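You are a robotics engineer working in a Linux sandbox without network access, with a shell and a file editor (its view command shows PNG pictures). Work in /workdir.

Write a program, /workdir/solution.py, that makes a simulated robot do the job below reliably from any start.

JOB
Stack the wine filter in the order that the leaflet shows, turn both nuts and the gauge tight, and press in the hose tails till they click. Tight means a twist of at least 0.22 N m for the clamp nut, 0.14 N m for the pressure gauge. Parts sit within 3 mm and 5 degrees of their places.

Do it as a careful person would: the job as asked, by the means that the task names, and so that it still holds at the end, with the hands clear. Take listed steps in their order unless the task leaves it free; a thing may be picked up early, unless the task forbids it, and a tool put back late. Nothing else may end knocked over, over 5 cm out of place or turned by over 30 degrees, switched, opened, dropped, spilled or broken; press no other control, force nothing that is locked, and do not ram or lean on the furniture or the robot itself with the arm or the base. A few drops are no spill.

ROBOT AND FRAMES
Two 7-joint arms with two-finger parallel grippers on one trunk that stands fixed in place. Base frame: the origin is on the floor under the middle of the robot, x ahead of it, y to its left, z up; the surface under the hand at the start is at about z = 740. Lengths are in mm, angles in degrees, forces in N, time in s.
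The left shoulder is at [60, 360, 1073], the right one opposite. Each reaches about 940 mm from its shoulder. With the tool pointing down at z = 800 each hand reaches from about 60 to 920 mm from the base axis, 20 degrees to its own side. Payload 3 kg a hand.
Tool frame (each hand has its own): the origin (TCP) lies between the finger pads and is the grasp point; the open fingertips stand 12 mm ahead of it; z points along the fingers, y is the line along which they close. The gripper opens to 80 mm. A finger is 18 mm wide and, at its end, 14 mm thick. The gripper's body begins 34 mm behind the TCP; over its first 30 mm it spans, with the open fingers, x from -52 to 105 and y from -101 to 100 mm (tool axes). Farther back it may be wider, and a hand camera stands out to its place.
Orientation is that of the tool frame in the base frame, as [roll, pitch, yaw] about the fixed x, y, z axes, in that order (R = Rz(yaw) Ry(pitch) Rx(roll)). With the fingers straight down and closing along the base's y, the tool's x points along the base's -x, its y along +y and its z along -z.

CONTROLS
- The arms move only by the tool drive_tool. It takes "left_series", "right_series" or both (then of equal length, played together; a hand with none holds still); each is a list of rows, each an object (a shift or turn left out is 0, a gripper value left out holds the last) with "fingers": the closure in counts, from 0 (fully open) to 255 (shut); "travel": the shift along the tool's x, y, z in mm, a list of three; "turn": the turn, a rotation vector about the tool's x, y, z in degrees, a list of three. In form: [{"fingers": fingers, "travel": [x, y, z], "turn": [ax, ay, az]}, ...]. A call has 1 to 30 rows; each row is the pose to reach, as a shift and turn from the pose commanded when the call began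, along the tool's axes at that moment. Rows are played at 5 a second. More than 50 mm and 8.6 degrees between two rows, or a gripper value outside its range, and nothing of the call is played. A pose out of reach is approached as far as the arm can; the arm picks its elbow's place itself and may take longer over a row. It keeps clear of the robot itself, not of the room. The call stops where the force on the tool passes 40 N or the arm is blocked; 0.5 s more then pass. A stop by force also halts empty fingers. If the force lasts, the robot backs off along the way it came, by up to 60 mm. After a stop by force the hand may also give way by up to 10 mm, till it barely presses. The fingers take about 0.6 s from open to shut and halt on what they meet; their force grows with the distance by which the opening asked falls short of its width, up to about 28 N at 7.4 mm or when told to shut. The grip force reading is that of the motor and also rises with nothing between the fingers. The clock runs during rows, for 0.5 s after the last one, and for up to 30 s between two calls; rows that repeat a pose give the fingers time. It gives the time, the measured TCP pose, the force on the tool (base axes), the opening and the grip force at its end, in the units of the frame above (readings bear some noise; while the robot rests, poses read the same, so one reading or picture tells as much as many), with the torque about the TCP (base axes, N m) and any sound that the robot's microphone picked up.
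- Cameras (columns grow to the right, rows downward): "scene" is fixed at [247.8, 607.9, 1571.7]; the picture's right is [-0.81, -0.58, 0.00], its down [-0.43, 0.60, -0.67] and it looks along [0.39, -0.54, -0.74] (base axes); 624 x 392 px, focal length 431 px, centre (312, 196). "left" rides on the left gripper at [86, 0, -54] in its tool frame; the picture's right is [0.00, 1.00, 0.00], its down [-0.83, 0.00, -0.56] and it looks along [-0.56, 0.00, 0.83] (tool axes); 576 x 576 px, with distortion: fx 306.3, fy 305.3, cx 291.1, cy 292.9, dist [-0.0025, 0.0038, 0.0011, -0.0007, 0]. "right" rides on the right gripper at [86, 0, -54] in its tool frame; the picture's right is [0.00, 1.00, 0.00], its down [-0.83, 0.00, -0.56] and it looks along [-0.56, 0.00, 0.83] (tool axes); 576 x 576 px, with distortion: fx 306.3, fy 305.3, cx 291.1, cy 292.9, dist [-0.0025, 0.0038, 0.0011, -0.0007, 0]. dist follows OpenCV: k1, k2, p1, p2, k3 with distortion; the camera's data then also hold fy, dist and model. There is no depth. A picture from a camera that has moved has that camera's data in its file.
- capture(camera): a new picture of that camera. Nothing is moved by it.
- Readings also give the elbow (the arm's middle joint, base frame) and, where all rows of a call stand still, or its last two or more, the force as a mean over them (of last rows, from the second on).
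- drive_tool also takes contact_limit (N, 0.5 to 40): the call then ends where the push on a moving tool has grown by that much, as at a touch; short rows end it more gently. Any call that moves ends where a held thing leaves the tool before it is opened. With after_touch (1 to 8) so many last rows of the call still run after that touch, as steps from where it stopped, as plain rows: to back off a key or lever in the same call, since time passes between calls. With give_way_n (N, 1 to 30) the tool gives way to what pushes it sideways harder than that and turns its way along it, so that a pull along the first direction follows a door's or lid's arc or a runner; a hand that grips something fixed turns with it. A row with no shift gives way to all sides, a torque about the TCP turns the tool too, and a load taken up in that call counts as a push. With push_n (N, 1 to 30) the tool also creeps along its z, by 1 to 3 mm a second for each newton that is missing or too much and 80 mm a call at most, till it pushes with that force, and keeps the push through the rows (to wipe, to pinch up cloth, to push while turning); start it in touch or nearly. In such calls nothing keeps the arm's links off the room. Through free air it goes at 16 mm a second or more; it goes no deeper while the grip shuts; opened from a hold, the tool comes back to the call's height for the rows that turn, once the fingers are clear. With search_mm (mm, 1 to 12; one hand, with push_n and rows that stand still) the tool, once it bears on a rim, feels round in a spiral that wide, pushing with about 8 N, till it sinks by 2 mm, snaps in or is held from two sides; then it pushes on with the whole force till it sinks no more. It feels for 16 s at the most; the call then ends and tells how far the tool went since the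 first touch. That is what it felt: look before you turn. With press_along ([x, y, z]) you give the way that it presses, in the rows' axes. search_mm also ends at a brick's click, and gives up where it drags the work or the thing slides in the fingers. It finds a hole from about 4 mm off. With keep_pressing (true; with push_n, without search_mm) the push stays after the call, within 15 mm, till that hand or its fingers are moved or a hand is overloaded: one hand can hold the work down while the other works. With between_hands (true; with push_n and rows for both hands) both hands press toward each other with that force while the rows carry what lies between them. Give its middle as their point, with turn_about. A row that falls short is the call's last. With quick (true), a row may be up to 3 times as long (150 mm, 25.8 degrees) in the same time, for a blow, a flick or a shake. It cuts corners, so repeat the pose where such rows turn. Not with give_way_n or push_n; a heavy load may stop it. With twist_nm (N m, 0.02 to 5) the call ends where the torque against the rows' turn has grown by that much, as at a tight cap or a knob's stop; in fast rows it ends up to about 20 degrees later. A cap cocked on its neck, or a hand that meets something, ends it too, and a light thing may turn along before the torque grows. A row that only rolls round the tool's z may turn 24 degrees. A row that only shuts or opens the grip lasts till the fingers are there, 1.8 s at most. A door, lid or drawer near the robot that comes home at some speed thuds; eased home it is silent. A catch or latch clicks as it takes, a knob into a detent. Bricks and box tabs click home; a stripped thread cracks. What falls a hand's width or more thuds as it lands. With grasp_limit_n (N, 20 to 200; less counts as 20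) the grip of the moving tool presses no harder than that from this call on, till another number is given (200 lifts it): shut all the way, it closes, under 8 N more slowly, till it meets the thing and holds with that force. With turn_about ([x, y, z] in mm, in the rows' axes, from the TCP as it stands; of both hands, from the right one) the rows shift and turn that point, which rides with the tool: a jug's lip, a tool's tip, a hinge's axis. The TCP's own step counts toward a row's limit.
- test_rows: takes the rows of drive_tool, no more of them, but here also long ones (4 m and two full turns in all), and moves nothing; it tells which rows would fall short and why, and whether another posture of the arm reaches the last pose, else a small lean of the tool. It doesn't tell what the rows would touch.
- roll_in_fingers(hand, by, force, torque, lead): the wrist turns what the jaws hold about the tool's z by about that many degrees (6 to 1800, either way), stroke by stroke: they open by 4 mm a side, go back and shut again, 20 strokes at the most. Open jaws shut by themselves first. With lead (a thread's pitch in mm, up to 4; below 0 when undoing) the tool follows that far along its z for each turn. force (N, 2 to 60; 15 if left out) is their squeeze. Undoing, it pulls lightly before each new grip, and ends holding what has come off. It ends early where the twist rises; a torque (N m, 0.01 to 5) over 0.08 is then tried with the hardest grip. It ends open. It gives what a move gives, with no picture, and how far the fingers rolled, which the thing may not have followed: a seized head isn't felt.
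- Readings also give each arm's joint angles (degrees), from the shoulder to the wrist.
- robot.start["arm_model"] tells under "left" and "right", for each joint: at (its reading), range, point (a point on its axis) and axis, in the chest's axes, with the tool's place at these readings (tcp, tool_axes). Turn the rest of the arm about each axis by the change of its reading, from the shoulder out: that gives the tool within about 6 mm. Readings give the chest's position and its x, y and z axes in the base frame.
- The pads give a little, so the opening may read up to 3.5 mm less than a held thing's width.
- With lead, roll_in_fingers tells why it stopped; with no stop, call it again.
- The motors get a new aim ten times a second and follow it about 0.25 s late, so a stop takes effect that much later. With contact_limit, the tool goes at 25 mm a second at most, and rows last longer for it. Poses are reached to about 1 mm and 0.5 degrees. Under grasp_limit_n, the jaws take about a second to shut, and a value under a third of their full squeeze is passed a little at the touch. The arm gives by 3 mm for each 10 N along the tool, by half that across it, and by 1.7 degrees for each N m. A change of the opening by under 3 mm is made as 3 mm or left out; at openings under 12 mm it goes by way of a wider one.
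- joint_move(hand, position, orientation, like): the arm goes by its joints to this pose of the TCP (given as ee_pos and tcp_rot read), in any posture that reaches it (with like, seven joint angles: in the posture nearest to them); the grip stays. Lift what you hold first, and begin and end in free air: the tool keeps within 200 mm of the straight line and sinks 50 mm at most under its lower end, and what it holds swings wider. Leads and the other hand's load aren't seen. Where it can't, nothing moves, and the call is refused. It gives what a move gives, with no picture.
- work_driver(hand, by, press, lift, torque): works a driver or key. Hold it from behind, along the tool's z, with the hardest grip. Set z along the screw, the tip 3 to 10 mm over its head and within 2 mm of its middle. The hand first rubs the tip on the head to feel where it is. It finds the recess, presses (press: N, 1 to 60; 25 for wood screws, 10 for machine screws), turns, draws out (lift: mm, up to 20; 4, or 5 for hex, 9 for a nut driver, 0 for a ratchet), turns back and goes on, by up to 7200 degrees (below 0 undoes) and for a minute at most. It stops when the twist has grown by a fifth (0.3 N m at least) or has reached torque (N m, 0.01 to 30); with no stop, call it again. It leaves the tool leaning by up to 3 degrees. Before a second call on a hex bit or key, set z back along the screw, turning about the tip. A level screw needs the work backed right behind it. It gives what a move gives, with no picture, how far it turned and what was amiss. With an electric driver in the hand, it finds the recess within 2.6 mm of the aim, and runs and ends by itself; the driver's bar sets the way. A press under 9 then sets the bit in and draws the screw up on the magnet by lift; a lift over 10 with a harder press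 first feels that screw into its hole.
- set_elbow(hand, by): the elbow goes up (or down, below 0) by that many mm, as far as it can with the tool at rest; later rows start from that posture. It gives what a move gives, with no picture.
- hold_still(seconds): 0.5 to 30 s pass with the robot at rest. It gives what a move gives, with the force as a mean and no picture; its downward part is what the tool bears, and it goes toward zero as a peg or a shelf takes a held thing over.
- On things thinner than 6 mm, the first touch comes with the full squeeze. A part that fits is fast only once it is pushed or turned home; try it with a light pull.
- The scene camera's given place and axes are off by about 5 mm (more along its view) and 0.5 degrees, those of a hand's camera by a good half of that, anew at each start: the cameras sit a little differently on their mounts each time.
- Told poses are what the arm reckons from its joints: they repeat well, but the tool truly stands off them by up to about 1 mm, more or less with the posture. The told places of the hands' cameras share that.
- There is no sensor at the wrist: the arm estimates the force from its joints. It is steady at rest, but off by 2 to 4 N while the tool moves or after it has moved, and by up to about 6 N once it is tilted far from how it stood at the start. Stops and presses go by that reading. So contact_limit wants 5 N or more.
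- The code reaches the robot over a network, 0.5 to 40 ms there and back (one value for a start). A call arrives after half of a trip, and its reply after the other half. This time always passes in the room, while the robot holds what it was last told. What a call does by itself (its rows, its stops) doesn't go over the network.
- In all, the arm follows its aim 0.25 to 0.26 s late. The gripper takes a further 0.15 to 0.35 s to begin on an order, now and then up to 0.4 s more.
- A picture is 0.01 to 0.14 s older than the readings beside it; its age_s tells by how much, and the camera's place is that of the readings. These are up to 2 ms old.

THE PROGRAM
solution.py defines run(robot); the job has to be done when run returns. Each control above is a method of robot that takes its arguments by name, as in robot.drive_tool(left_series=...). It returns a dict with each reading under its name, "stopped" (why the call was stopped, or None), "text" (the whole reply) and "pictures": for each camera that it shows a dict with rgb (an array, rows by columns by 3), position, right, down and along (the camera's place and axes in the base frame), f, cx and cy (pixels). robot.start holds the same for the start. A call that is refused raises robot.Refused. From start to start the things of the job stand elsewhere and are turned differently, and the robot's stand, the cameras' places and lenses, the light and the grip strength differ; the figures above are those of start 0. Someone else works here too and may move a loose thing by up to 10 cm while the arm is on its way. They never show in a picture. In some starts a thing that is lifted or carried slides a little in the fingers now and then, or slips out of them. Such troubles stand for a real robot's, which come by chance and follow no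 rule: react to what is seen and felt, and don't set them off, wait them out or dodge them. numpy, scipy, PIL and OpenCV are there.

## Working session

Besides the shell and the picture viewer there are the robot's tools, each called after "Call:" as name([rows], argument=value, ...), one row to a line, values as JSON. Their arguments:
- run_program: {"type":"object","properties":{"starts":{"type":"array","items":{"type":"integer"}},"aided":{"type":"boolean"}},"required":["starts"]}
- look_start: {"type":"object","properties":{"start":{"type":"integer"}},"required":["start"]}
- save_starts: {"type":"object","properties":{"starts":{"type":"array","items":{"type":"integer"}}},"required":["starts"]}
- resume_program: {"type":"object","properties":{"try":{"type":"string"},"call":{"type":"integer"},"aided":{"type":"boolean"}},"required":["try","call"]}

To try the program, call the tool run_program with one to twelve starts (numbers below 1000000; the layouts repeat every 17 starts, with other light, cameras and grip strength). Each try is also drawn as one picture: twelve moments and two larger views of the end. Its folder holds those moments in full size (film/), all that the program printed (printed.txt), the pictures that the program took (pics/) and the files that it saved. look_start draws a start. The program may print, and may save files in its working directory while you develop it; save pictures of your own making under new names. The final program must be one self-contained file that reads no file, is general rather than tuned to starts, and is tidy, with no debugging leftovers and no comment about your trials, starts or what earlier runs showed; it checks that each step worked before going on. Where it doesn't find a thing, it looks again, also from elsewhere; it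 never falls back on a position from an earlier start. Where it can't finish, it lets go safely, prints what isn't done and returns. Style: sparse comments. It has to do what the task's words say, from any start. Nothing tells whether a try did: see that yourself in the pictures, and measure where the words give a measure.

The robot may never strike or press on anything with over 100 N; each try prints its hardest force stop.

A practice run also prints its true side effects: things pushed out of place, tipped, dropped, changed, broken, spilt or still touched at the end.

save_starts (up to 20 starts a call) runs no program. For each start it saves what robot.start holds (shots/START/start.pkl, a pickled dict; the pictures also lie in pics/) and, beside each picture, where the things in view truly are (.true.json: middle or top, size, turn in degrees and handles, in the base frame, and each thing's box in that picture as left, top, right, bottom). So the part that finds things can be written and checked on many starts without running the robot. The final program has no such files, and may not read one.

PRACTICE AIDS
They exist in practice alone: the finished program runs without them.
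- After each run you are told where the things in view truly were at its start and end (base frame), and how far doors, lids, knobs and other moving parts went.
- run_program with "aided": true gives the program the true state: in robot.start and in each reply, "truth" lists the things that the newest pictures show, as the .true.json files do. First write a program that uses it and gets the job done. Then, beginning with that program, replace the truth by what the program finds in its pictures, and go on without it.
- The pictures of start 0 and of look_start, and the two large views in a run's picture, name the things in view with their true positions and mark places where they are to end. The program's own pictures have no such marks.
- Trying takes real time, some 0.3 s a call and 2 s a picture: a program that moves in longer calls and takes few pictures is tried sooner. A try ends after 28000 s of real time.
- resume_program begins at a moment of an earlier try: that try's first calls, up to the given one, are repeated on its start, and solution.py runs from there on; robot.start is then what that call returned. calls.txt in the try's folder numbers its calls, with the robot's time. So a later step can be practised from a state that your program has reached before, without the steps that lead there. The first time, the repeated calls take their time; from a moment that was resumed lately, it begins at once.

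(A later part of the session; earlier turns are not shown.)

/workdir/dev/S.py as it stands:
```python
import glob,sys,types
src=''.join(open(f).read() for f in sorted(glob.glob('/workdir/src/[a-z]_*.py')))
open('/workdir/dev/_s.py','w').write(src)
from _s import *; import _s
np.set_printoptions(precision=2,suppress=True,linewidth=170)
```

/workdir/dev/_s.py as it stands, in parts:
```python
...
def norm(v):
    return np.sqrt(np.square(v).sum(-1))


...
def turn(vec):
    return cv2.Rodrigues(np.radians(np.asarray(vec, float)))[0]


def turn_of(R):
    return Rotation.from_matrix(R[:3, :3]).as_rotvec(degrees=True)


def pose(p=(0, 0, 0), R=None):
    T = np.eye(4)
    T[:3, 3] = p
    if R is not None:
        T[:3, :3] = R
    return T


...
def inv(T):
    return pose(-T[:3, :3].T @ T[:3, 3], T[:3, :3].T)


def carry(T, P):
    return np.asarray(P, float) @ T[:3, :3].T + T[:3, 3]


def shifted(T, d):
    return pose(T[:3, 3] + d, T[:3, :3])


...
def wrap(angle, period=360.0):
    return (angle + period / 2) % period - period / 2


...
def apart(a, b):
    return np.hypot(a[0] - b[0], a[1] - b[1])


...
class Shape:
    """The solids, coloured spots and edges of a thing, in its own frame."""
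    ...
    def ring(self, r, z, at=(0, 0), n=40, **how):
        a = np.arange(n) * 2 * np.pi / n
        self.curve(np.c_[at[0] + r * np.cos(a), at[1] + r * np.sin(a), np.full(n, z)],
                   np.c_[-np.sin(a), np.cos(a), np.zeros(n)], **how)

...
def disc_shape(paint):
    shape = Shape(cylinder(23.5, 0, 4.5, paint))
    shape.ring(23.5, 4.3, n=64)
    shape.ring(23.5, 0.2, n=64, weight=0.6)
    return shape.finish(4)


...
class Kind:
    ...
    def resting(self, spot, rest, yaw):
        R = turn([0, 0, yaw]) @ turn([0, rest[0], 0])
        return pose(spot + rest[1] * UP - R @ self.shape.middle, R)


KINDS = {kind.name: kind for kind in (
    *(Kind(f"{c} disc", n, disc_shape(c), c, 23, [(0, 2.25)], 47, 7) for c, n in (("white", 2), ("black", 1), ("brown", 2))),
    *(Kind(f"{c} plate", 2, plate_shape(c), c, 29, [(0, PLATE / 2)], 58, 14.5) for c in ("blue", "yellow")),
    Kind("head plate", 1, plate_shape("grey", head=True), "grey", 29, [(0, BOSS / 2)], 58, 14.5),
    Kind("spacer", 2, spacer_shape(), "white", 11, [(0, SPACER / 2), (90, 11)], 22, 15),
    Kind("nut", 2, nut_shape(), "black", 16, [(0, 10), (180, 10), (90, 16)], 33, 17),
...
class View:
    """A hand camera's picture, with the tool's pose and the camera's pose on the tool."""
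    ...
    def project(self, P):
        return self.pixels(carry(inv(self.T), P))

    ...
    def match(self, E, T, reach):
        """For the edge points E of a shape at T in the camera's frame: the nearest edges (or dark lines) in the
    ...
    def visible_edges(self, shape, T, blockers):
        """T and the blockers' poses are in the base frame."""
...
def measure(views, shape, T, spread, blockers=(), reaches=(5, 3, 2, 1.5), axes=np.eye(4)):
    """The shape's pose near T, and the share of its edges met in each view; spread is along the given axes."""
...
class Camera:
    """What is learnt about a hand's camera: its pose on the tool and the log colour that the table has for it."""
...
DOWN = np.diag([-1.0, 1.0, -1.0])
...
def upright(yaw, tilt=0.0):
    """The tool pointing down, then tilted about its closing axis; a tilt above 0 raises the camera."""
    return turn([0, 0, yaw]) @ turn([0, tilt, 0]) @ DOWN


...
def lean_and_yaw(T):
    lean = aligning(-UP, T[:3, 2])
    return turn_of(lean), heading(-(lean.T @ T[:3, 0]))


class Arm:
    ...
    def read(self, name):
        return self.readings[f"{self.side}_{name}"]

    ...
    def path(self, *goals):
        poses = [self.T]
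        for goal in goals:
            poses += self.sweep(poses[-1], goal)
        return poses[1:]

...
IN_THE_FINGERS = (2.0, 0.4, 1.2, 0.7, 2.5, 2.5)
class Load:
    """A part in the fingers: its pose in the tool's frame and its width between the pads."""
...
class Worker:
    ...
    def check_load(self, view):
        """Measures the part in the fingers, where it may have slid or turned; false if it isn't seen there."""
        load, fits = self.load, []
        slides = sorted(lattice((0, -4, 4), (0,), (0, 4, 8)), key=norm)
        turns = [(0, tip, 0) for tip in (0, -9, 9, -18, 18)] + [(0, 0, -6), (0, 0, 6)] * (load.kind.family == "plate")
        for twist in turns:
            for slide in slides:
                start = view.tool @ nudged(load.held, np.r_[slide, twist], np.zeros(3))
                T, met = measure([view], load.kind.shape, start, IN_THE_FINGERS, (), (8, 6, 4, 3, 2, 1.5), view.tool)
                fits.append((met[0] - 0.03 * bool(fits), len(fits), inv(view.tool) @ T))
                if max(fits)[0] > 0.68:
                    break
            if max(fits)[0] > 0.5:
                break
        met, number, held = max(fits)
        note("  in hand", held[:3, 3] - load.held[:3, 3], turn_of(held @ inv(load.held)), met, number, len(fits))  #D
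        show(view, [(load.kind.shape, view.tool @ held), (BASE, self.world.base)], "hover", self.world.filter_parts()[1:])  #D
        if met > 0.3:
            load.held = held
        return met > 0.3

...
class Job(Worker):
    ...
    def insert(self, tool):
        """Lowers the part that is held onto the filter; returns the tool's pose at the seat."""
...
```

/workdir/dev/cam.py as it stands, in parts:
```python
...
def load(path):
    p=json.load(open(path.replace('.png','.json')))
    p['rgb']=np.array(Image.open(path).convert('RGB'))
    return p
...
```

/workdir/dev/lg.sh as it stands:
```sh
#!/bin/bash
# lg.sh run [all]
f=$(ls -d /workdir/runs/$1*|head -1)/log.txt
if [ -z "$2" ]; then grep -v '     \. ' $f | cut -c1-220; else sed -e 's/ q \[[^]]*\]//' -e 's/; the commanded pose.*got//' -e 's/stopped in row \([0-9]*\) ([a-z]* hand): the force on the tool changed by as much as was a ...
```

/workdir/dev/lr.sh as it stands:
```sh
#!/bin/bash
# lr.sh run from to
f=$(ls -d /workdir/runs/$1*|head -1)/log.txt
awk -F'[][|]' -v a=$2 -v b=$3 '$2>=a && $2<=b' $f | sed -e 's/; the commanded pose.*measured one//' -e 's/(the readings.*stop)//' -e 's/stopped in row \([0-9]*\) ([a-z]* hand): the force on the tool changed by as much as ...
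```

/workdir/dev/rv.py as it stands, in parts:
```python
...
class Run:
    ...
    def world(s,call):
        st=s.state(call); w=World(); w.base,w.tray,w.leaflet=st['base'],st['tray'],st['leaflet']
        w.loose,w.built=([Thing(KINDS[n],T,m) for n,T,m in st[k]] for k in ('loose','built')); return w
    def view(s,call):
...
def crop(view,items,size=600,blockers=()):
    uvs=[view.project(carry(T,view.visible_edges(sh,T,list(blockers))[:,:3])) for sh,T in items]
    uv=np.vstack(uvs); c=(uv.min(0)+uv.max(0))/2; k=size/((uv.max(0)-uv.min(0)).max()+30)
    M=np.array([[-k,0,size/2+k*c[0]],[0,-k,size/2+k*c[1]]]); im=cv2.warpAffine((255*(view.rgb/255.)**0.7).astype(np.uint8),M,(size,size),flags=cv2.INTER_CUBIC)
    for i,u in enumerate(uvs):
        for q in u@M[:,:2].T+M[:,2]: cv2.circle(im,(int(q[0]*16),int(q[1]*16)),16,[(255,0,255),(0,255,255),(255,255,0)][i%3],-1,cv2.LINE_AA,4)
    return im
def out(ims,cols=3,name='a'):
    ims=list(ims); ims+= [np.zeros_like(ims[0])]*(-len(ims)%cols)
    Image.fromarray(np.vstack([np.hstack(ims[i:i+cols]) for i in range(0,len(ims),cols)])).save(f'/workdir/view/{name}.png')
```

```bash
cd /workdir; dev/lg.sh 025_start166 | grep -n "SETBACK" | cut -c1-150; dev/lg.sh 025_start166 | awk '/PLAN spacer/{f=1} /PLAN nut/{f=0} f' | grep -v "^\[[0-9|]*\]     \|base \|absent\|laid" | cut -c1-210 | head -60
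```

```text
37:[87|137] SETBACK the blue plate has moved
116:[260|362] SETBACK the left arm was stopped: stopped in row 4 (left hand): the held thing left the tool; the commanded pose is now the measured one
137:[284|393] SETBACK the left arm was stopped: stopped in row 4 (left hand): the held thing left the tool; the commanded pose is now the measured one
241:[468|634] SETBACK the spacer won't go on
[373|512] PLAN spacer 6.92 left [ 456.82 -215.53  755.  ]y-105.0l[0. 0.] {'width': 22.0, 'lift': 0.0, 'gap': 9.0, 'skew': 0.0, 'along': 0.0, 'aside': 0.0, 'opening': 40.0} [0. 0. 1.] [613.33 164.87 861.06]y-30.
[379|523]   sized spacer [ 457.69 -215.47  746.99] slope 1.12 [0.76 0.6 ]
[385|531]   in hand [-1.05  0.13  0.09] [-0.01 -1.12 -0.  ] 0.74 0 1
[387|532]   in hand [-0.51  0.01  0.66] [-0.05  1.04 -0.01] 0.59 0 9
[390|536]   over [ 0.06 -0.06  4.44] [ 0.24 -0.12 -0.14]
[391|539]   down [ 0.06 -0.56 -1.26] [ 0.29 -0.04 -0.14]
[394|542]   placed spacer [-0.12  0.24 -0.73] [-0.07 -0.22  0.  ] [0.72 0.72] 0.72 through 0.02 [0.67]
[394|542] checkpoint 394 11
[395|543] PLAN spacer 17.92 right [ 649.96 -347.87  759.5 ]y45.0l[0. 0.] {'width': 22.0, 'lift': 4.5, 'gap': 7.0, 'skew': 0.0, 'along': 0.0, 'aside': 0.0, 'opening': 36.0} [0. 0. 1.] [612.96  34.85 865.75]y29.9
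[402|557]   sized spacer [ 650.37 -346.28  750.4 ] slope 20.01 [0.87 0.8 ]
[408|565]   in hand [-6.39  0.01  3.82] [ 0.09 -8.89  0.31] 0.35 13 45
[411|568]   in hand [0.08 0.09 0.3 ] [0.07 1.09 0.1 ] 0.45 0 45
[419|577]   over [-0.43 -0.53  1.99] [-0.17 -0.21 -0.07]
[420|578]   down [ 0.17 -0.03 26.89] [-0.12 -0.3  -0.07]
[421|580]   pushed [ 0.37  0.27 26.79] [-0.25 -0.25 -0.04]
[423|582]   in hand [0.03 0.03 0.1 ] [0.05 0.51 0.12] 0.43 0 45
[427|586]   over [-0.27 -0.05  3.05] [-0.19 -0.26 -0.12]
[428|588]   down [-0.67 -0.05 26.85] [-0.19 -0.26 -0.12]
[429|590]   pushed [-0.47  0.25 26.75] [-0.19 -0.26 -0.12]
[431|591]   in hand [-0.01 -0.04  0.01] [0.02 0.19 0.06] 0.43 0 45
[439|599]   over [1.34 0.17 1.58] [0.1  0.08 0.42]
[440|601]   down [ 0.84 -0.03 27.08] [0.1  0.08 0.42]
[441|603]   pushed [ 1.14  0.27 26.98] [0.1  0.08 0.42]
[443|604]   in hand [0.01 0.02 0.02] [ 0.04 -0.05  0.21] 0.42 0 45
[447|609]   over [-0.93  0.24  3.34] [ 0.06 -0.06 -0.08]
[448|610]   down [-0.73  0.44 26.94] [ 0.06 -0.06 -0.08]
[449|612]   pushed [-0.63  0.74 26.94] [ 0.06 -0.06 -0.08]
[451|614]   in hand [ 0.07 -0.04 -0.06] [0.02 0.03 0.09] 0.43 0 45
[459|622]   over [0.47 0.93 2.28] [-0.13  0.19  0.01]
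[460|624]   down [-0.33  1.43 26.78] [-0.13  0.19  0.01]
[461|625]   pushed [-0.13  1.63 26.78] [-0.13  0.19  0.01]
[463|627]   in hand [-0.18 -0.03 -0.03] [ 0.04 -0.49  0.3 ] 0.44 0 45
[466|631]   over [-0.12 -0.69  4.68] [-0.1  -0.07  0.01]
[467|633]   down [ 0.28 -1.19 27.48] [-0.1  -0.07  0.01]
[468|634]   pushed [ 0.38 -0.69 27.28] [-0.1  -0.07  0.01]
[468|634] SETBACK the spacer won't go on
[472|638]   in hand [-0.05  0.05  0.04] [0.09 0.12 0.45] 0.43 0 45
[479|649]   placed spacer [0.2  0.21 1.71] [-0.49  0.4   0.  ] [0.04 0.04 0.08 0.05] 0.08 through 0.72 [0.31]
[482|652]   placed spacer [-0.24  0.11 -0.48] [0.09 0.21 0.  ] [0.15 0.15 0.12 0.08] 0.15 through 0.72 [0.43]
[482|652] PLAN spacer 8.07 right [400.  80. 755.]y90.0l[0. 0.] {'width': 22.0, 'lift': 0.0, 'gap': 9.0, 'skew': 0.0, 'along': 0.0, 'aside': 0.0, 'opening': 40.0} [0. 0. 1.] [612.76  34.84 861.3 ]y29.9l[-0.02 -0
[488|662]   sized spacer [394.58  76.64 747.87] slope 2.37 [0.67 0.49]
[494|670]   in hand [-0.37  0.19  0.11] [-0.03 -0.56 -0.  ] 0.57 0 9
[496|672]   in hand [-2.25  0.16  3.3 ] [ 0.14  8.59 -0.22] 0.40 22 45
[498|674]   in hand [ 0.72 -0.08 -2.48] [-0.08 -9.31 -0.02] 0.53 12 18
[500|676]   in hand [-0.3   0.21 -0.11] [-0.06  2.28 -0.01] 0.37 0 45
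[503|680]   over [-0.26 -0.28  4.04] [ 0.27 -0.17 -0.2 ]
[504|682]   down [ 0.04 -0.28 31.84] [ 0.27 -0.17 -0.2 ]
[505|686]   searched [ 2.54  1.42 -0.86] [ 0.08 -0.05 -0.1 ]
[508|689]   placed spacer [-0.21 -0.41 -0.08] [-0.01  0.07  0.  ] [0.52 0.52] 0.52 through 0.14 [0.63]
[508|689] checkpoint 508 12
```

```bash
cd /workdir/dev; cat > /tmp/c.py <<'E'
import sys; sys.path.insert(0,'/workdir/dev')
from rv import *
r=Run('025_start166'); ims=[]
for c in (385,387,408,411,494,496,498,500):
    v=r.view(c); u=v.project(carry(v.tool,(0,0,6))).astype(int)
    ims.append(cv2.resize((255*(v.rgb[u[1]-60:u[1]+60,u[0]-70:u[0]+70]/255.)**1).astype(np.uint8)[::-1,::-1],None,fx=3.3,fy=3.3,interpolation=cv2.INTER_CUBIC))
out(ims,4)
E
python /tmp/c.py
```

```text
(no output)
```

View /workdir/view/a.png

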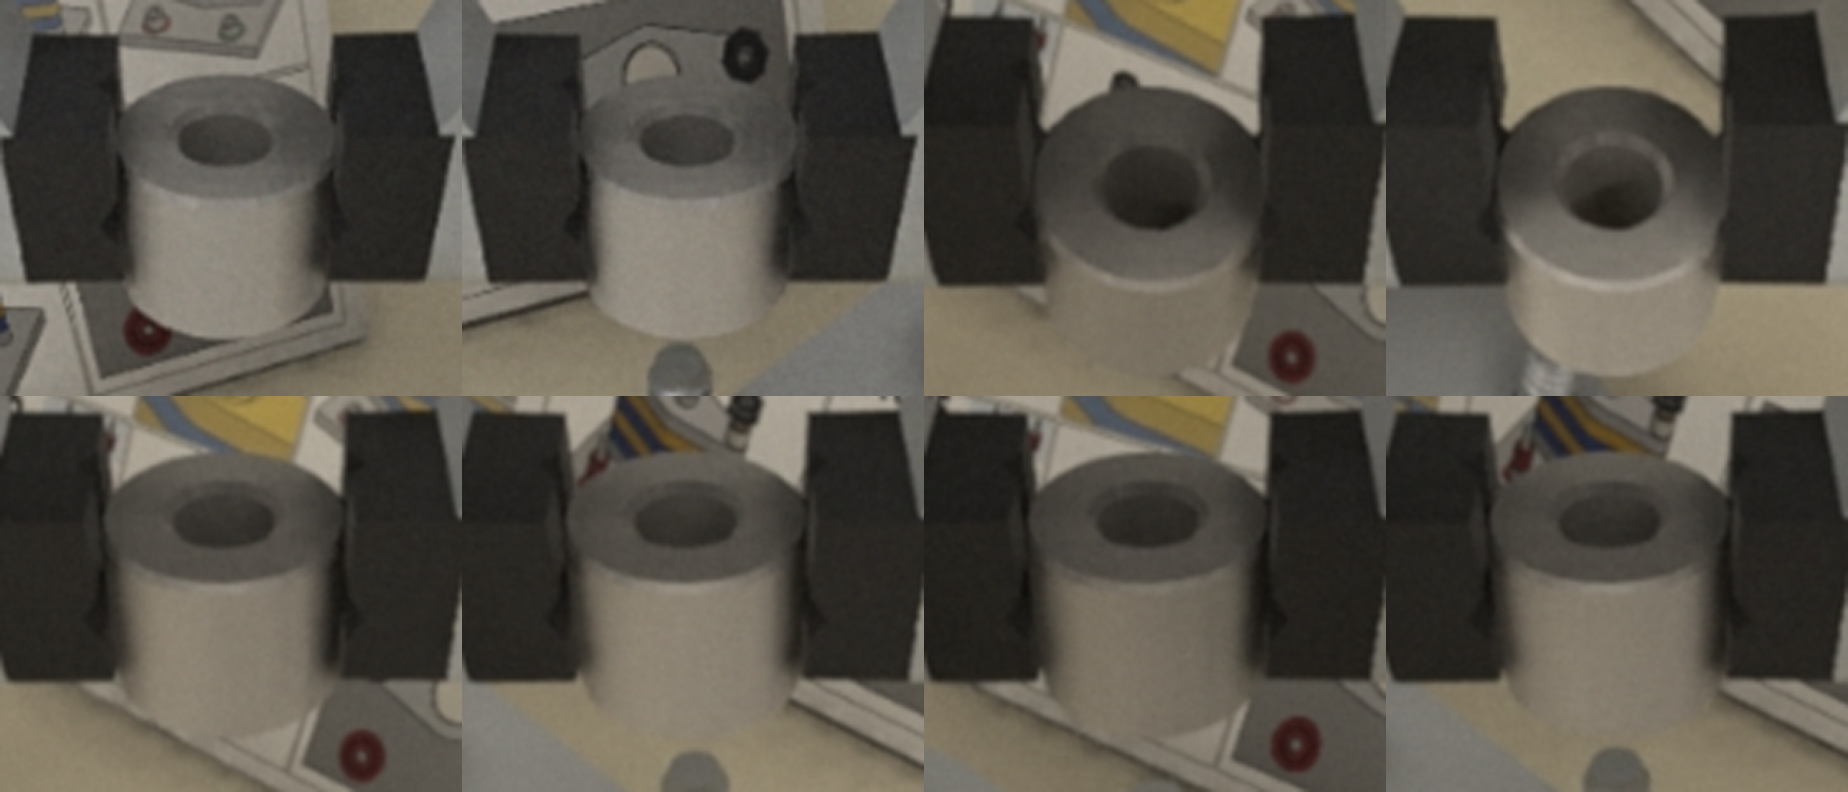

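```bash
cd /workdir; for r in runs/023* runs/025*; do awk -v r=${r#runs/} '/PLAN/{k=$3" "$4} /in hand/{ if ($(NF-1)!=0 || $(NF-2)<0.45) print r,k,$0}' $r/log.txt; done | sed 's/  */ /g; s/_start//; s/in hand//' | cut -c1-110 | awk '$(NF-1)!=0' | head -70; cat runs/023*/log.txt runs/025*/log.txt | grep -c "in hand"
```

```text
023122 spacer [717.88 [302|457]  [-1.78 -0.04 1.68] [-0. 1.03 -0. ] 0.54 4 9
023122 red tail [425|620]  [-4.26 -0.2 4. ] [ 0.02 -0.59 0.81] 0.69 4 5
023123 red tail [422|610]  [-4.35 -0.14 3.23] [ 0.01 -0.34 0.2 ] 0.68 4 9
023123 green tail [450|654]  [-0.63 -0.05 2.09] [-0. 3.92 -0.03] 0.61 2 9
023125 white disc [100|169]  [2.07 0.04 0.21] [ 0.16 -5.52 0.19] 0.45 12 45
023125 nut [ [356|555]  [0.41 0.02 4.8 ] [-0.1 0.56 0.01] 0.68 1 2
023126 red tail [414|594]  [-5.06 0.07 3.59] [-0.03 -0.95 -0.67] 0.72 4 5
023127 white disc [52|105]  [ 0.56 0.29 -1.44] [-0.56 1.57 0.63] 0.49 18 45
023127 black disc [150|235]  [ 2.56 0.18 -0.96] [-0.46 -2.83 -0.14] 0.65 3 9
023129 white disc [90|168]  [ 2.42 0.29 -0.34] [-0.16 -3.21 -0.05] 0.46 3 45
023129 brown disc [322|507]  [-1.86 0.47 0.61] [-0.59 -0.3 -0.02] 0.62 2 9
023129 red tail [511|795]  [-0.31 0.1 2.29] [-0. 4.81 -0.1 ] 0.61 2 9
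023129 red tail [513|797]  [-2.39 -0.42 2.13] [ 0.05 -2.5 0.99] 0.50 1 9
023129 green tail [536|839]  [-4.36 -0.17 1.03] [ 0.08 -1.85 1.74] 0.52 4 9
023129 green tail [538|841]  [ 0.57 -0.36 -4.02] [ 0.07 -6.28 0.73] 0.50 12 18
023129 green tail [540|843]  [-2.33 0.15 4.06] [-0.01 2.59 -0.05] 0.57 1 9
023130 white disc [52|108]  [0.34 0.01 5.18] [-0.01 -0.29 0. ] 0.66 1 9
023130 black disc [151|236]  [ 2.66 0.16 -0.93] [-0.65 -3.4 -0.23] 0.59 3 9
023130 green tail [501|801]  [-0.56 0.03 1.44] [-0. 3.37 0.01] 0.61 2 9
023130 green tail [503|803]  [ 0.75 -0.05 -1.93] [-0.01 -2.78 -0.22] 0.63 3 9
023133 brown disc [226|338]  [ 3.68 0.02 -0.59] [ 0.22 -3.78 0.06] 0.65 3 9
023133 yellow plate [256|375]  [ 1.88 0.12 -0.61] [-0.46 -0.4 0.25] 0.52 3 9
023133 red tail [469|708]  [-0.14 -0.19 2.66] [0.04 5. 0.76] 0.66 2 9
023133 red tail [471|710]  [ 2.19 -0.45 -1.88] [ 0.02 -2.76 0.39] 0.53 3 9
023134 green tail [518|843]  [ 0.77 -0.21 -3. ] [ 0.03 -4.07 0.67] 0.52 3 9
023135 white disc [51|99]  [-1.97 0.04 4.08] [-0.2 -1.12 -0.02] 0.60 4 9
023135 black disc [157|243]  [-1.88 0.38 0.09] [-0.55 -0.38 0.02] 0.60 2 9
023135 black disc [159|245]  [ 4.22 -0.09 -1.28] [-0.33 -2.55 -0.07] 0.63 3 9
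023135 red tail [441|676]  [-0.32 -0.04 2.75] [0.01 4.7 0.33] 0.60 2 9
023135 green tail [471|733]  [-0.16 0.07 2.27] [0. 4.52 0.01] 0.62 2 9
025156 black disc [179|270]  [ 2.91 0.21 -0.75] [-0.34 -2.75 -0.1 ] 0.63 3 9
025158 black disc [192|281]  [ 2.59 0.26 -0.74] [-0.6 -2.82 -0.15] 0.59 3 9
025158 blue plate [218|317]  [-0.3 -0.01 0.14] [-0.11 -0.4 0.09] 0.62 4 9
025158 blue plate [220|318]  [ 0.04 0.03 -0.02] [ 0.03 0.05 -0.03] 0.62 4 9
025158 yellow plate [265|372]  [-0.44 0.01 0.11] [-0.03 -0.34 0.07] 0.63 4 9
025158 yellow plate [267|374]  [-0.06 0.02 0.03] [-0.06 -0.06 -0.02] 0.63 4 9
025158 spacer 10.44 [361|501]  [-1.65 0.1 0.75] [ 0.06 -1.37 0.02] 0.55 2 9
025158 green tail [514|692]  [ 1.62 0.05 -3.1 ] [ 0.02 -4.45 0.3 ] 0.50 3 9
025158 green tail [516|694]  [-6.01 0.75 3.77] [-0.06 -0.51 -1.53] 0.57 4 9
025162 yellow plate [148|223]  [-0.28 0.05 2.56] [-0.18 -0.43 -2.48] 0.74 1 2
025162 black disc [173|261]  [ 3.11 -0.07 -0.75] [ 0.31 -2.82 0.08] 0.64 3 9
025162 head plate [311|437]  [-0.3 -0.04 -0.01] [ 0.07 -0.14 7.12] 0.52 54 63
025162 red tail [511|711]  [0.75 0.01 2.44] [ -0. -19.8 -0.1] 0.12 34 45
025162 red tail [537|755]  [-4.98 -0.01 2.82] [ 0.01 -0.68 0.13] 0.69 4 5
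025166 black disc [184|265]  [ 3.3 0.1 -0.88] [-0.42 -2.31 -0.12] 0.59 3 9
025166 brown disc [236|335]  [ 2.61 0.15 -0.97] [-0.29 -3.13 -0.11] 0.66 3 9
025166 spacer 17.92 [408|565]  [-6.39 0.01 3.82] [ 0.09 -8.89 0.31] 0.35 13 45
025166 spacer 8.07 [496|672]  [-2.25 0.16 3.3 ] [ 0.14 8.59 -0.22] 0.40 22 45
025166 spacer 8.07 [498|674]  [ 0.72 -0.08 -2.48] [-0.08 -9.31 -0.02] 0.53 12 18
025166 red tail [628|845]  [-0.27 0.14 -0.65] [ 0.06 -1.58 -0.53] 0.60 3 9
025166 green tail [661|890]  [-4.2 -0.49 2.95] [0.07 0.06 1.79] 0.60 4 9
530
```

```bash
cd /workdir/dev; dev=1; for x in "025_start156 172 190" "025_start166 234 244"; do set -- $x; ./lr.sh $1 $2 $3 150 | grep -v ' \. \|base\|absent'; done; cat > /tmp/c.py <<'E'
import sys; sys.path.insert(0,'/workdir/dev')
from rv import *
ims=[]
for name,c,k in (('025_start156',179,'black disc'),('025_start166',236,'brown disc'),('025_start162',173,'black disc')):
    r=Run(name); v=r.view(c); sh=KINDS[k].shape; held=pose((0,0,7),DOWN)
    for sl in ((0,0,0),(4,0,0)):
        T,met=measure([v],sh,v.tool@shifted(held,sl),IN_THE_FINGERS,(),(8,6,4,3,2,1.5),v.tool); h=inv(v.tool)@T; print(name,sl,h[:3,3],turn_of(h@inv(held)),met)
        ims.append(crop(v,[(sh,T)],600))
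out([ims[i] for i in (0,2,4,1,3,5)],3)
E
python /tmp/c.py
```

```text
[172|262] sized black disc [ 550.61 -304.82 758.97] slope 0.67 [0.71 0.75]
[172|262] laid [ 550.47 -304.79 759.11] [0.69 0.74]
[179|270] in hand [ 2.91 0.21 -0.75] [-0.34 -2.75 -0.1 ] 0.63 3 9
[181|272] in hand [-0.19 0.06 0.16] [-0.08 -0.22 -0.05] 0.66 0 9
[189|280] over [-0.11 0.21 1.48] [-0.11 -0.08 0.16]
[236|335] in hand [ 2.61 0.15 -0.97] [-0.29 -3.13 -0.11] 0.66 3 9
[238|337] in hand [ 0.14 0.03 -0.06] [-0.06 -0.08 -0.05] 0.67 0 9
[241|340] over [0.28 0.09 4.34] [0.18 0.11 0.05]
025_start156 (0, 0, 0) [-0.69  0.25  7.08] [-0.39  0.14  0.  ] [np.float64(0.6123644938985489)]
025_start156 (4, 0, 0) [2.75 0.27 6.24] [-0.44 -2.95 -0.13] [np.float64(0.6528930013793568)]
025_start166 (0, 0, 0) [-0.56  0.1   6.72] [-0.31 -0.11  0.  ] [np.float64(0.6274319264432794)]
025_start166 (4, 0, 0) [3.06 0.16 5.95] [-0.32 -3.25 -0.11] [np.float64(0.6806145557347207)]
025_start162 (0, 0, 0) [-0.78 -0.1   7.53] [ 0.3   0.02 -0.  ] [np.float64(0.6229748520420733)]
025_start162 (4, 0, 0) [ 3.4  -0.06  6.39] [ 0.42 -2.73  0.12] [np.float64(0.6677215931342001)]
```

View /workdir/view/a.png

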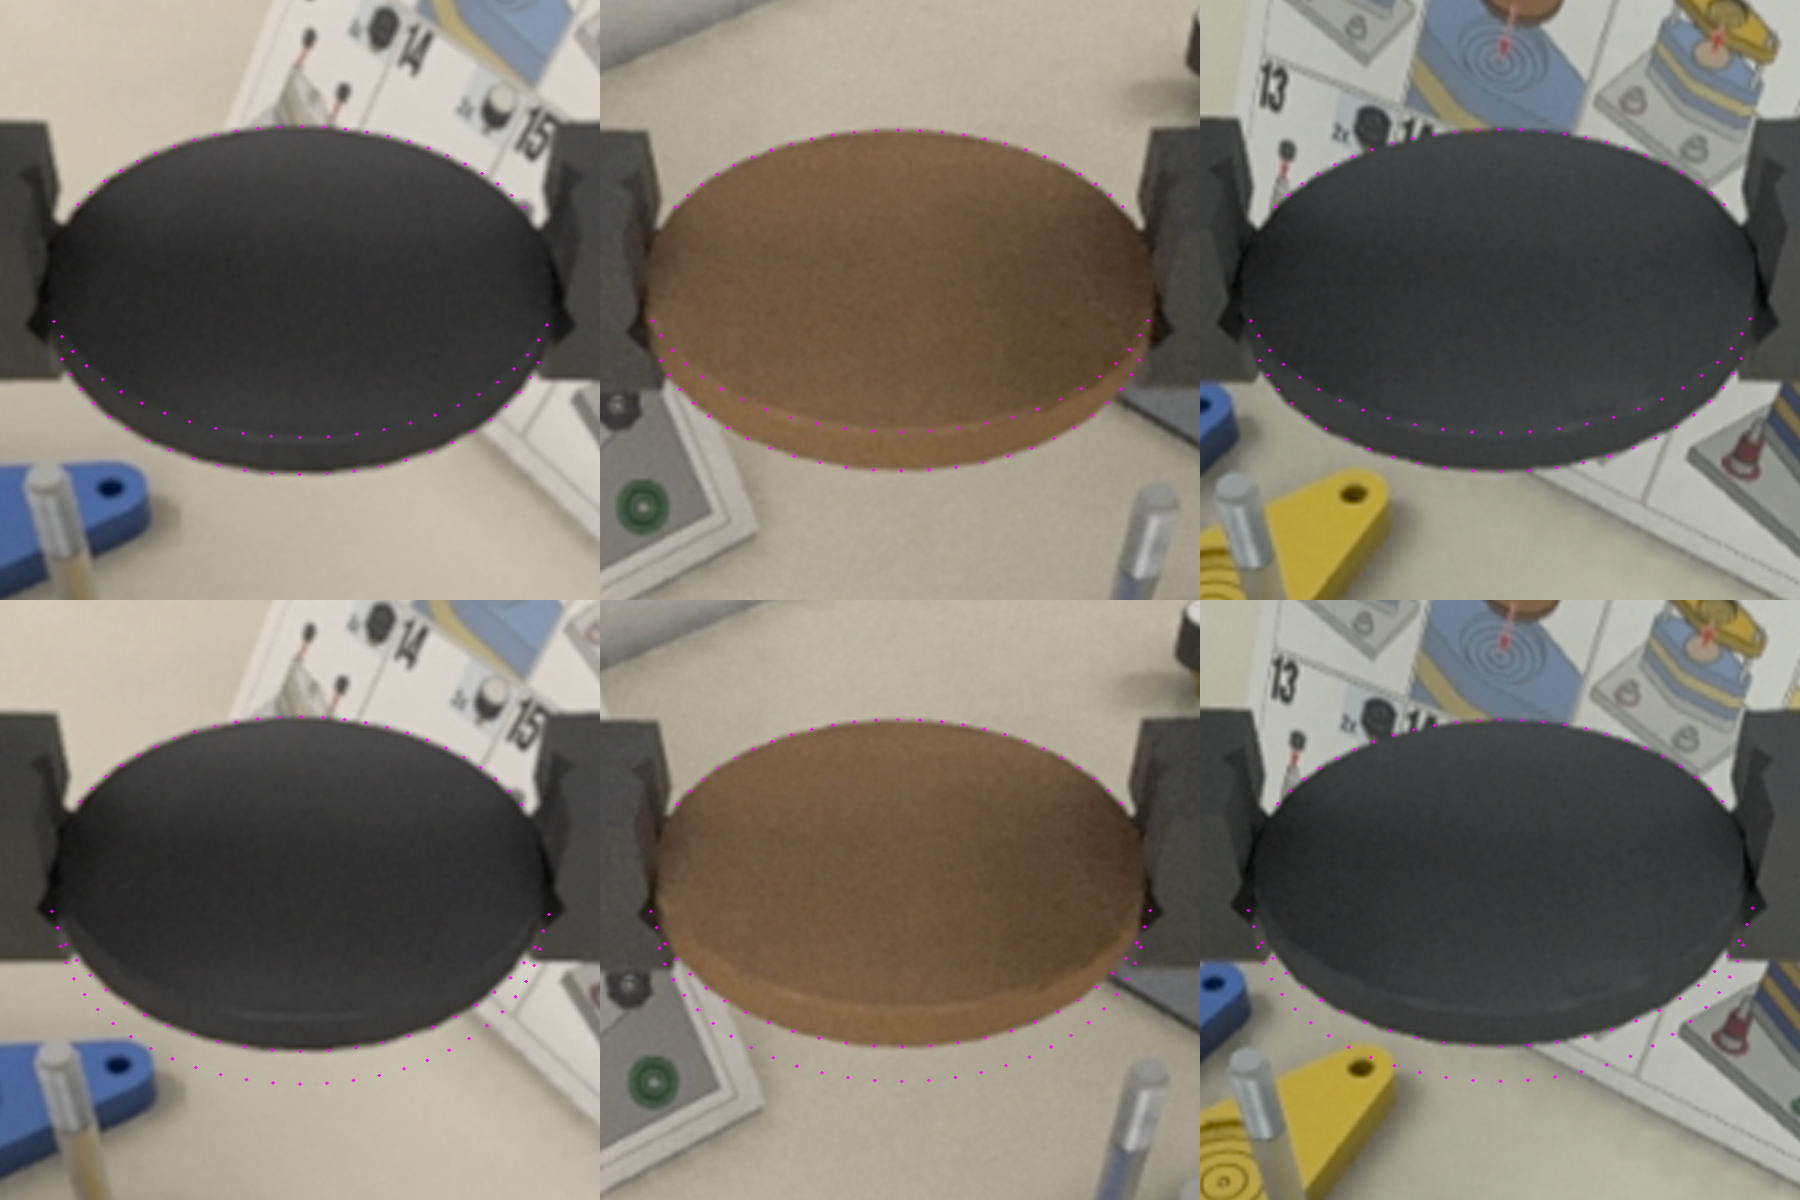

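```bash
cd /workdir/dev; cat > mkhand.py <<'E'
# collects (view, kind, prior held) for each in-hand picture of the given runs
from rv import *
import os
cases=pickle.load(open('hand.pkl','rb')) if os.path.exists('hand.pkl') else []
done={c['run'] for c in cases}
def toolof(l):
    m=re.search(r'\[([-\d. ]+)\]y([-\d.]+)l\[([-\d. ]+)\]',l); return pose(np.array(m.group(1).split(),float),turn(np.r_[np.array(m.group(3).split(),float),0])@upright(float(m.group(2))))
for d in sorted(sum((glob.glob(f'/workdir/runs/{a}*') for a in sys.argv[1:]),[])):
    name=d.split('/')[-1]
    if name in done: continue
    r=Run(name); held=None; mid=None
    for l in r.log:
        c=int(l[1:].split('|')[0])
        if ' sized ' in l: kind=KINDS[re.search(r'sized (.*?) \[',l).group(1)]; slope=float(re.search(r'slope ([\d.]+)',l).group(1)); held=None; k=0
        if ' laid ' in l: mid=np.array(re.search(r'laid \[([^]]*)',l).group(1).split(),float)
        if mid is not None and re.search(r'drive 1 (255|118) ',l):
            tool=toolof(l); w=r.world(c); ts=[t for t in w.loose if t.kind is kind and apart(t.middle,mid)<8]
            if ts and (slope<4 or abs(slope-90)<4):
                t=ts[0]; yaw=lean_and_yaw(tool)[1]; h=t.heading
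                if kind.family=='tail' and abs(wrap(yaw-h,180))<8: h+=wrap(yaw-h,180)
                T=kind.resting(mid*[1,1,0]+[0,0,mid[2]-kind.rests[0][1]],kind.rests[0],h); held=inv(tool)@T; held=shifted(held,(0,-carry(held,(0,0,kind.grip))[1],0))
            mid=None
        if 'in hand' in l and held is not None:
            v=r.view(c); v.soft=None; cases.append(dict(run=name,call=c,kind=kind.name,held=held,k=k,view={a:b for a,b in vars(v).items() if a!='camera'},mount=v.camera.mount,table=v.camera.table)); k+=1
pickle.dump(cases,open('hand.pkl','wb')); print(len(cases))
E
python mkhand.py 023 025; cat > evhand.py <<'E'
from rv import *
import _s,collections
from multiprocessing import Pool
_s.note=lambda *a:LOG.append(a); _s.show=lambda *a,**k:None; LOG=[]
cases=[c for c in pickle.load(open('hand.pkl','rb')) if re.search(sys.argv[1],c['kind'])]
class R: start={}
def mk(c):
    v=View.__new__(View); vars(v).update(c['view']); v.soft=cv2.GaussianBlur(v.rgb.astype(np.float32),(0,0),0.7); v.camera=Camera(); v.camera.mount,v.camera.table=c['mount'],c['table']; return v
def one(c):
    v=mk(c); j=Job(R); j.world.base=np.eye(4); k=KINDS[c['kind']]; j.load=Load(j.left,k,c['held'],k.width); ok=j.check_load(v)
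    h=j.load.held; return h,carry(h,(0,0,k.grip))-carry(c['held'],(0,0,k.grip)),turn_of(h@inv(c['held'])),LOG[-1][3],LOG[-1][4]
if __name__=='__main__':
    with Pool(2) as p: res=p.map(one,cases)
    pickle.dump(res,open('/tmp/res.pkl','wb'))
    for i,(c,(h,d,a,met,n)) in enumerate(zip(cases,res)):
        if norm(d)>1.6 or norm(a)>2.2 or met<0.4: print(i,c['run'][:3]+c['run'][-3:],c['call'],c['kind'],c['k'],d,a,round(met,2),n)
    D=np.array([np.r_[r[1],r[2],r[3]] for r in res]); print(len(res),'median',np.median(D,0),'mad',1.48*np.median(abs(D-np.median(D,0)),0))
E
cd ..; python - <<'E'
p='src/b_kit.py'; s=open(p).read()
s=s.replace("shape.ring(23.5, 0.2, n=64, weight=0.6)","shape.ring(23.5, 0.2, n=64, weight=1.2)")
open(p,'w').write(s)
p='src/f_job.py'; s=open(p).read()
s=s.replace("met[0] - 0.03 * bool(fits)","met[0] - 0.07 * bool(fits) - 0.05 * any(twist)")
open(p,'w').write(s)
E
cd dev; time python evhand.py disc | cut -c1-120
```

```text
469
2 023122 103 white disc 0 [-1.59  0.14  0.32] [-0.1   0.51  0.01] 0.47 0
56 023129 92 white disc 1 [-0.33  0.35  0.13] [ 0.07  1.44 -0.01] 0.39 0
63 023130 52 white disc 0 [-0.31  0.04  5.09] [-0.09  0.5   0.01] 0.55 1
64 023130 54 white disc 1 [-0.32  0.02  5.41] [ 0.07 -0.3   0.  ] 0.54 1
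99 023135 51 white disc 0 [0.   0.21 2.09] [-0.14  1.39  0.02] 0.53 0
100 023135 53 white disc 1 [-1.68  0.13  3.95] [-0.06 -0.98 -0.01] 0.67 4
147 median [-0.6   0.06 -0.01 -0.09  0.23 -0.    0.67] mad [0.28 0.1  0.27 0.42 0.33 0.01 0.05]
real	0m10.620s
user	0m19.550s
sys	0m0.364s
```

```bash
cd /workdir/dev; for k in 'spacer' 'nut' gauge plate tail; do python evhand.py $k | cut -c1-120; done
```

```text
1 023122 302 spacer 1 [-2.84 -0.03  1.92] [-0.03  0.28 -0.  ] 0.55 4
55 025166 387 spacer 1 [-1.45  0.11  0.68] [-0.02  0.47 -0.  ] 0.59 0
56 median [-0.79  0.05  0.31  0.01 -1.01  0.    0.64] mad [0.25 0.09 0.26 0.08 0.18 0.01 0.08]
8 023125 356 nut 0 [ 0.31 -0.01  4.91] [-0.12  0.54  0.01] 0.65 1
9 023125 358 nut 1 [0.19 0.01 5.02] [-0.1   0.44  0.01] 0.67 1
58 median [-0.02  0.06 -0.17 -0.    0.04  0.    0.69] mad [0.46 0.11 0.29 0.05 0.3  0.   0.06]
28 median [ 0.08  0.08 -0.4   0.04 -0.66  0.    0.79] mad [0.27 0.11 0.22 0.16 0.38 0.01 0.03]
36 023126 261 head plate 0 [-0.11  0.1   0.3 ] [-0.13 -0.02 -3.19] 0.62 0
37 023126 263 head plate 1 [-0.14  0.11  0.32] [-0.14 -0.09 -3.18] 0.57 0
42 023127 236 yellow plate 0 [-1.26  0.13  1.69] [-0.25 -0.43 -2.28] 0.75 0
43 023127 238 yellow plate 1 [-1.28  0.12  1.7 ] [-0.24 -0.41 -2.29] 0.73 0
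98 023134 316 head plate 0 [-0.33  0.03  0.38] [-0.05 -0.14  4.08] 0.62 0
99 023134 318 head plate 1 [-0.48  0.02  0.66] [-0.22  0.25  3.91] 0.61 0
106 023135 228 yellow plate 0 [0.1  0.18 2.03] [ 0.22 -0.03 -2.34] 0.75 0
107 023135 230 yellow plate 1 [0.11 0.17 2.02] [ 0.18 -0.01 -2.34] 0.75 0
126 025162 94 blue plate 0 [ 0.31 -0.    1.68] [ 0.27 -0.4  -1.84] 0.72 0
127 025162 96 blue plate 1 [ 0.32 -0.03  1.66] [ 0.25 -0.44 -1.8 ] 0.69 0
128 025162 148 yellow plate 0 [-0.18 -0.01  2.21] [-0.23 -0.42 -2.57] 0.77 0
129 025162 150 yellow plate 1 [-0.21 -0.02  2.23] [-0.1  -0.44 -2.5 ] 0.75 0
134 025162 311 head plate 0 [-0.43 -0.01  0.33] [-0.22 -0.04  6.93] 0.43 58
135 025162 313 head plate 1 [-0.42 -0.02  0.35] [-0.24 -0.    6.91] 0.42 58
144 median [-0.02  0.07  0.11  0.01 -0.3   0.1   0.71] mad [0.18 0.11 0.26 0.15 0.12 0.23 0.04]
0 023122 425 red tail 0 [-4.28  0.07  3.85] [ 0.06 -0.56  1.4 ] 0.64 4
6 023126 414 red tail 0 [-4.82 -0.2   3.8 ] [-0.05 -0.96 -1.02] 0.68 4
7 023126 416 red tail 1 [-4.31 -0.12  3.37] [-0.04 -0.76 -0.76] 0.63 4
10 023129 538 green tail 1 [ 0.76  0.19 -1.9 ] [ 0.07 -2.69  1.1 ] 0.49 0
14 023130 487 green tail 0 [0. 0. 0.] [0. 0. 0.] 0.17 0
17 023133 500 green tail 1 [ 1.19  0.01 -1.8 ] [ 0.02 -2.61  0.48] 0.6 0
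20 023134 518 green tail 1 [-0.1   0.01 -2.18] [-0.   -2.84 -0.52] 0.52 0
28 025158 514 green tail 0 [-0.18  0.01  0.24] [-0.    7.27  0.12] 0.45 18
30 025162 511 red tail 0 [0. 0. 0.] [0. 0. 0.] 0.09 6
33 025166 610 red tail 0 [ 0.39 -1.48 -0.81] [ 0.18  0.02 -0.34] 0.72 0
34 025166 661 green tail 0 [-4.23  0.24  2.93] [0.08 0.03 1.86] 0.56 4
35 025166 663 green tail 1 [-4.19  0.26  3.13] [0.07 0.55 1.71] 0.53 4
36 median [-0.25  0.01  0.    0.   -0.24  0.08  0.58] mad [0.66 0.11 0.6  0.03 0.85 0.72 0.07]
```

```bash
cd /workdir/dev; cat > /tmp/c.py <<'E'
import sys; sys.path.insert(0,'/workdir/dev')
from evhand import *
res=pickle.load(open('/tmp/res.pkl','rb')); ims=[]; idx=list(map(int,sys.argv[2].split(',')))
for i in idx:
    c=cases[i]; v=mk(c); sh=KINDS[c['kind']].shape; ims.append(crop(v,[(sh,v.tool@res[i][0]),(sh,v.tool@c['held'])],480))
out(ims,4)
E
python /tmp/c.py tail 0,6,34,10,14,17,28,30
```

```text
(no output)
```

View /workdir/view/a.png

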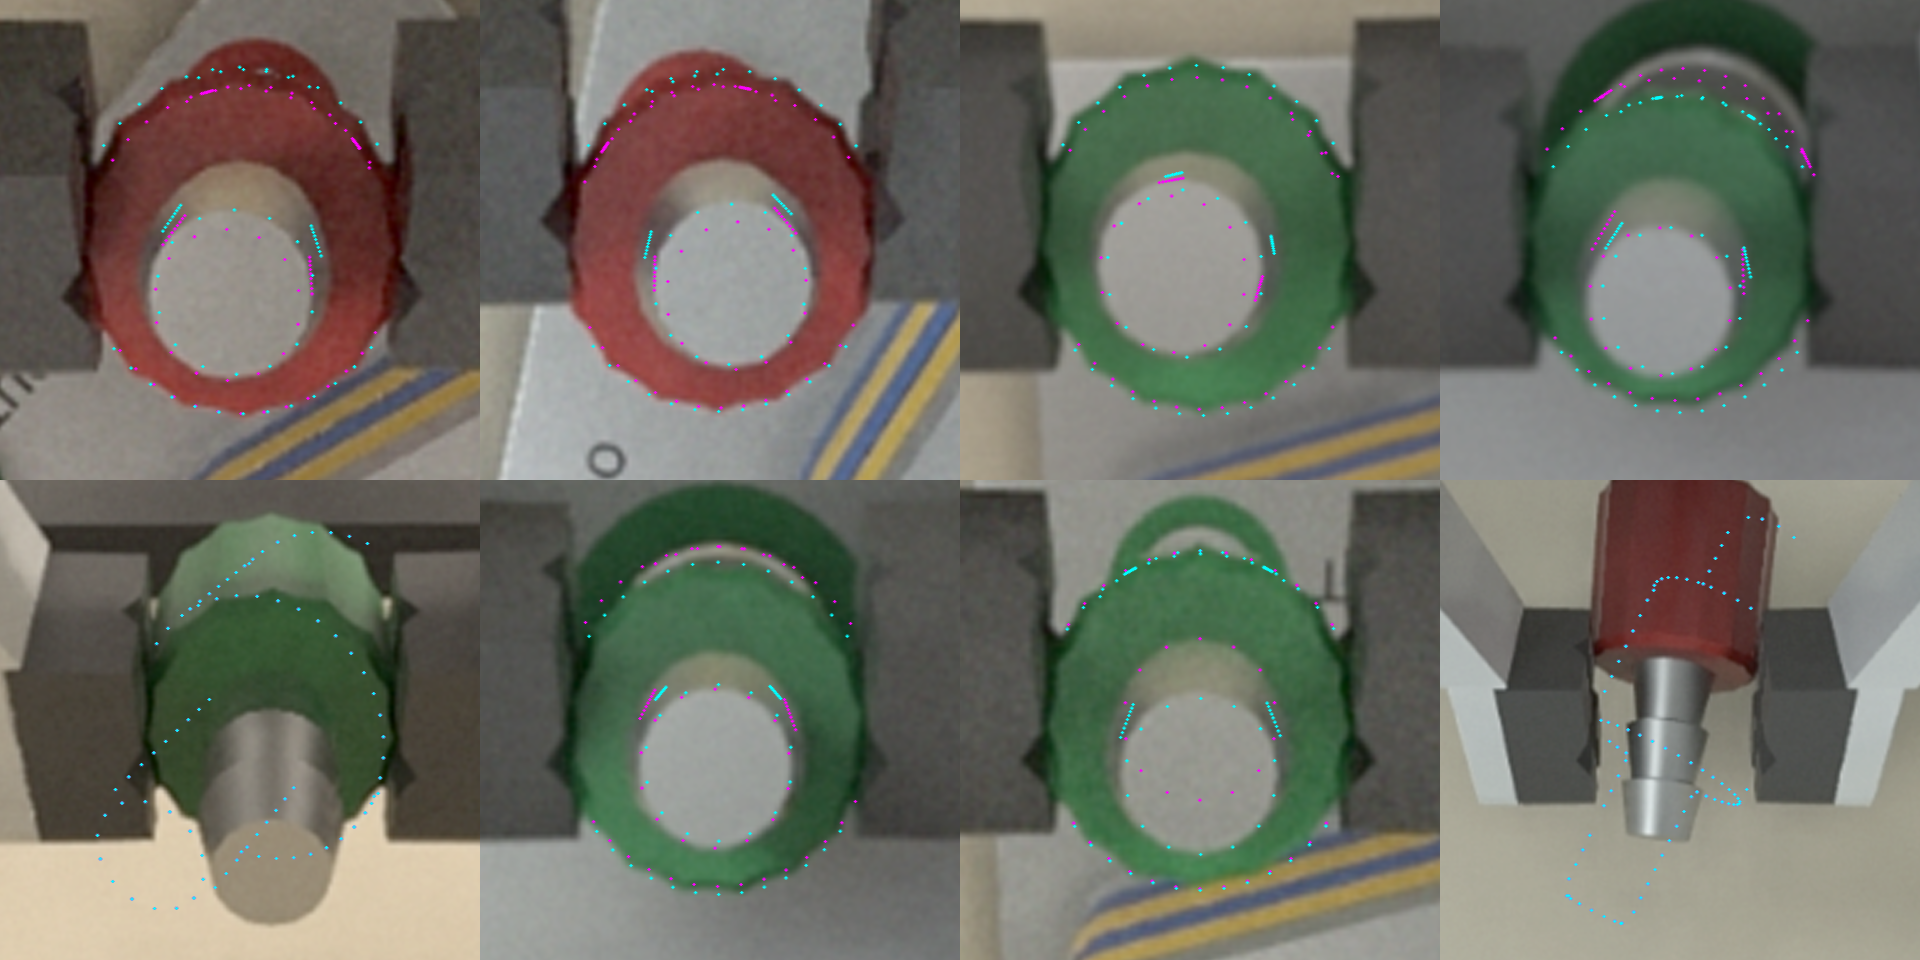

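```bash
cd /workdir/dev; cat > /tmp/c.py <<'E'
import sys; sys.path.insert(0,'/workdir/dev')
from evhand import *
# radial profile of edge strength about given rings, at the prior pose refined a little
rings=eval(sys.argv[2]); acc={r:[] for r in rings}
for c in cases:
    if c['k']: continue
    v=mk(c); sh=KINDS[c['kind']].shape
    T,met=measure([v],sh,v.tool@c['held'],(0.5,0.4,0.5,0.5,0.5,0.5),(),(3,2,1.5),v.tool)
    if met[0]<0.45: continue
    for r,z in rings:
        row=[]
        for dr in np.arange(-1,1.01,0.2):
            s=Shape(*sh.solids); s.ring(r+dr,z,n=48); s0=Shape(*sh.solids); s0.ring(r,z,n=48)
            E0=v.visible_edges(s0,T,()); E=E0.copy(); E[:,:2]*=(r+dr)/r
            if len(E)==0: row.append(0); continue
            g,n,t=v.match(E,inv(v.T)@T,1.5); d=((v.project(carry(T,E[:,:3]))-g)*n).sum(1); row.append((t*np.exp(-d**2)).sum()/48)
        acc[r,z].append(row)
for k,a in acc.items(): print(k,len(a),np.mean(a,0))
E
python /tmp/c.py tail "[(4.2,50),(5,43),(5,36),(4.9,29),(10.8,29),(10.8,28),(10.8,11.3)]"; python /tmp/c.py spacer "[(11,15.6),(11,15),(4.8,15.8),(4.4,15),(11,0.3),(11,1)]"
```

```text
(4.2, 50) 16 [0.02 0.02 0.02 0.04 0.27 0.51 0.36 0.12 0.08 0.11 0.13]
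(5, 43) 16 [0.21 0.22 0.2  0.14 0.07 0.07 0.19 0.3  0.28 0.18 0.12]
(5, 36) 16 [0.1  0.09 0.09 0.07 0.06 0.05 0.11 0.22 0.26 0.18 0.09]
(4.9, 29) 16 [0.08 0.08 0.07 0.05 0.02 0.01 0.09 0.22 0.22 0.12 0.04]
(10.8, 29) 16 [0.18 0.16 0.15 0.28 0.41 0.37 0.22 0.14 0.12 0.11 0.12]
(10.8, 28) 16 [0.18 0.15 0.09 0.15 0.31 0.4  0.31 0.19 0.14 0.11 0.11]
(10.8, 11.3) 16 [0.07 0.07 0.09 0.13 0.17 0.18 0.15 0.11 0.08 0.06 0.05]
(11, 15.6) 28 [0.16 0.07 0.06 0.15 0.28 0.37 0.37 0.28 0.2  0.14 0.12]
(11, 15) 28 [0.04 0.07 0.09 0.1  0.08 0.05 0.04 0.04 0.04 0.05 0.05]
(4.8, 15.8) 28 [0.33 0.36 0.36 0.38 0.4  0.42 0.38 0.32 0.26 0.23 0.19]
(4.4, 15) 28 [0. 0. 0. 0. 0. 0. 0. 0. 0. 0. 0.]
(11, 0.3) 28 [0.02 0.06 0.14 0.21 0.22 0.16 0.08 0.04 0.03 0.04 0.04]
(11, 1) 28 [0.01 0.01 0.   0.01 0.05 0.14 0.19 0.2  0.15 0.09 0.05]
```

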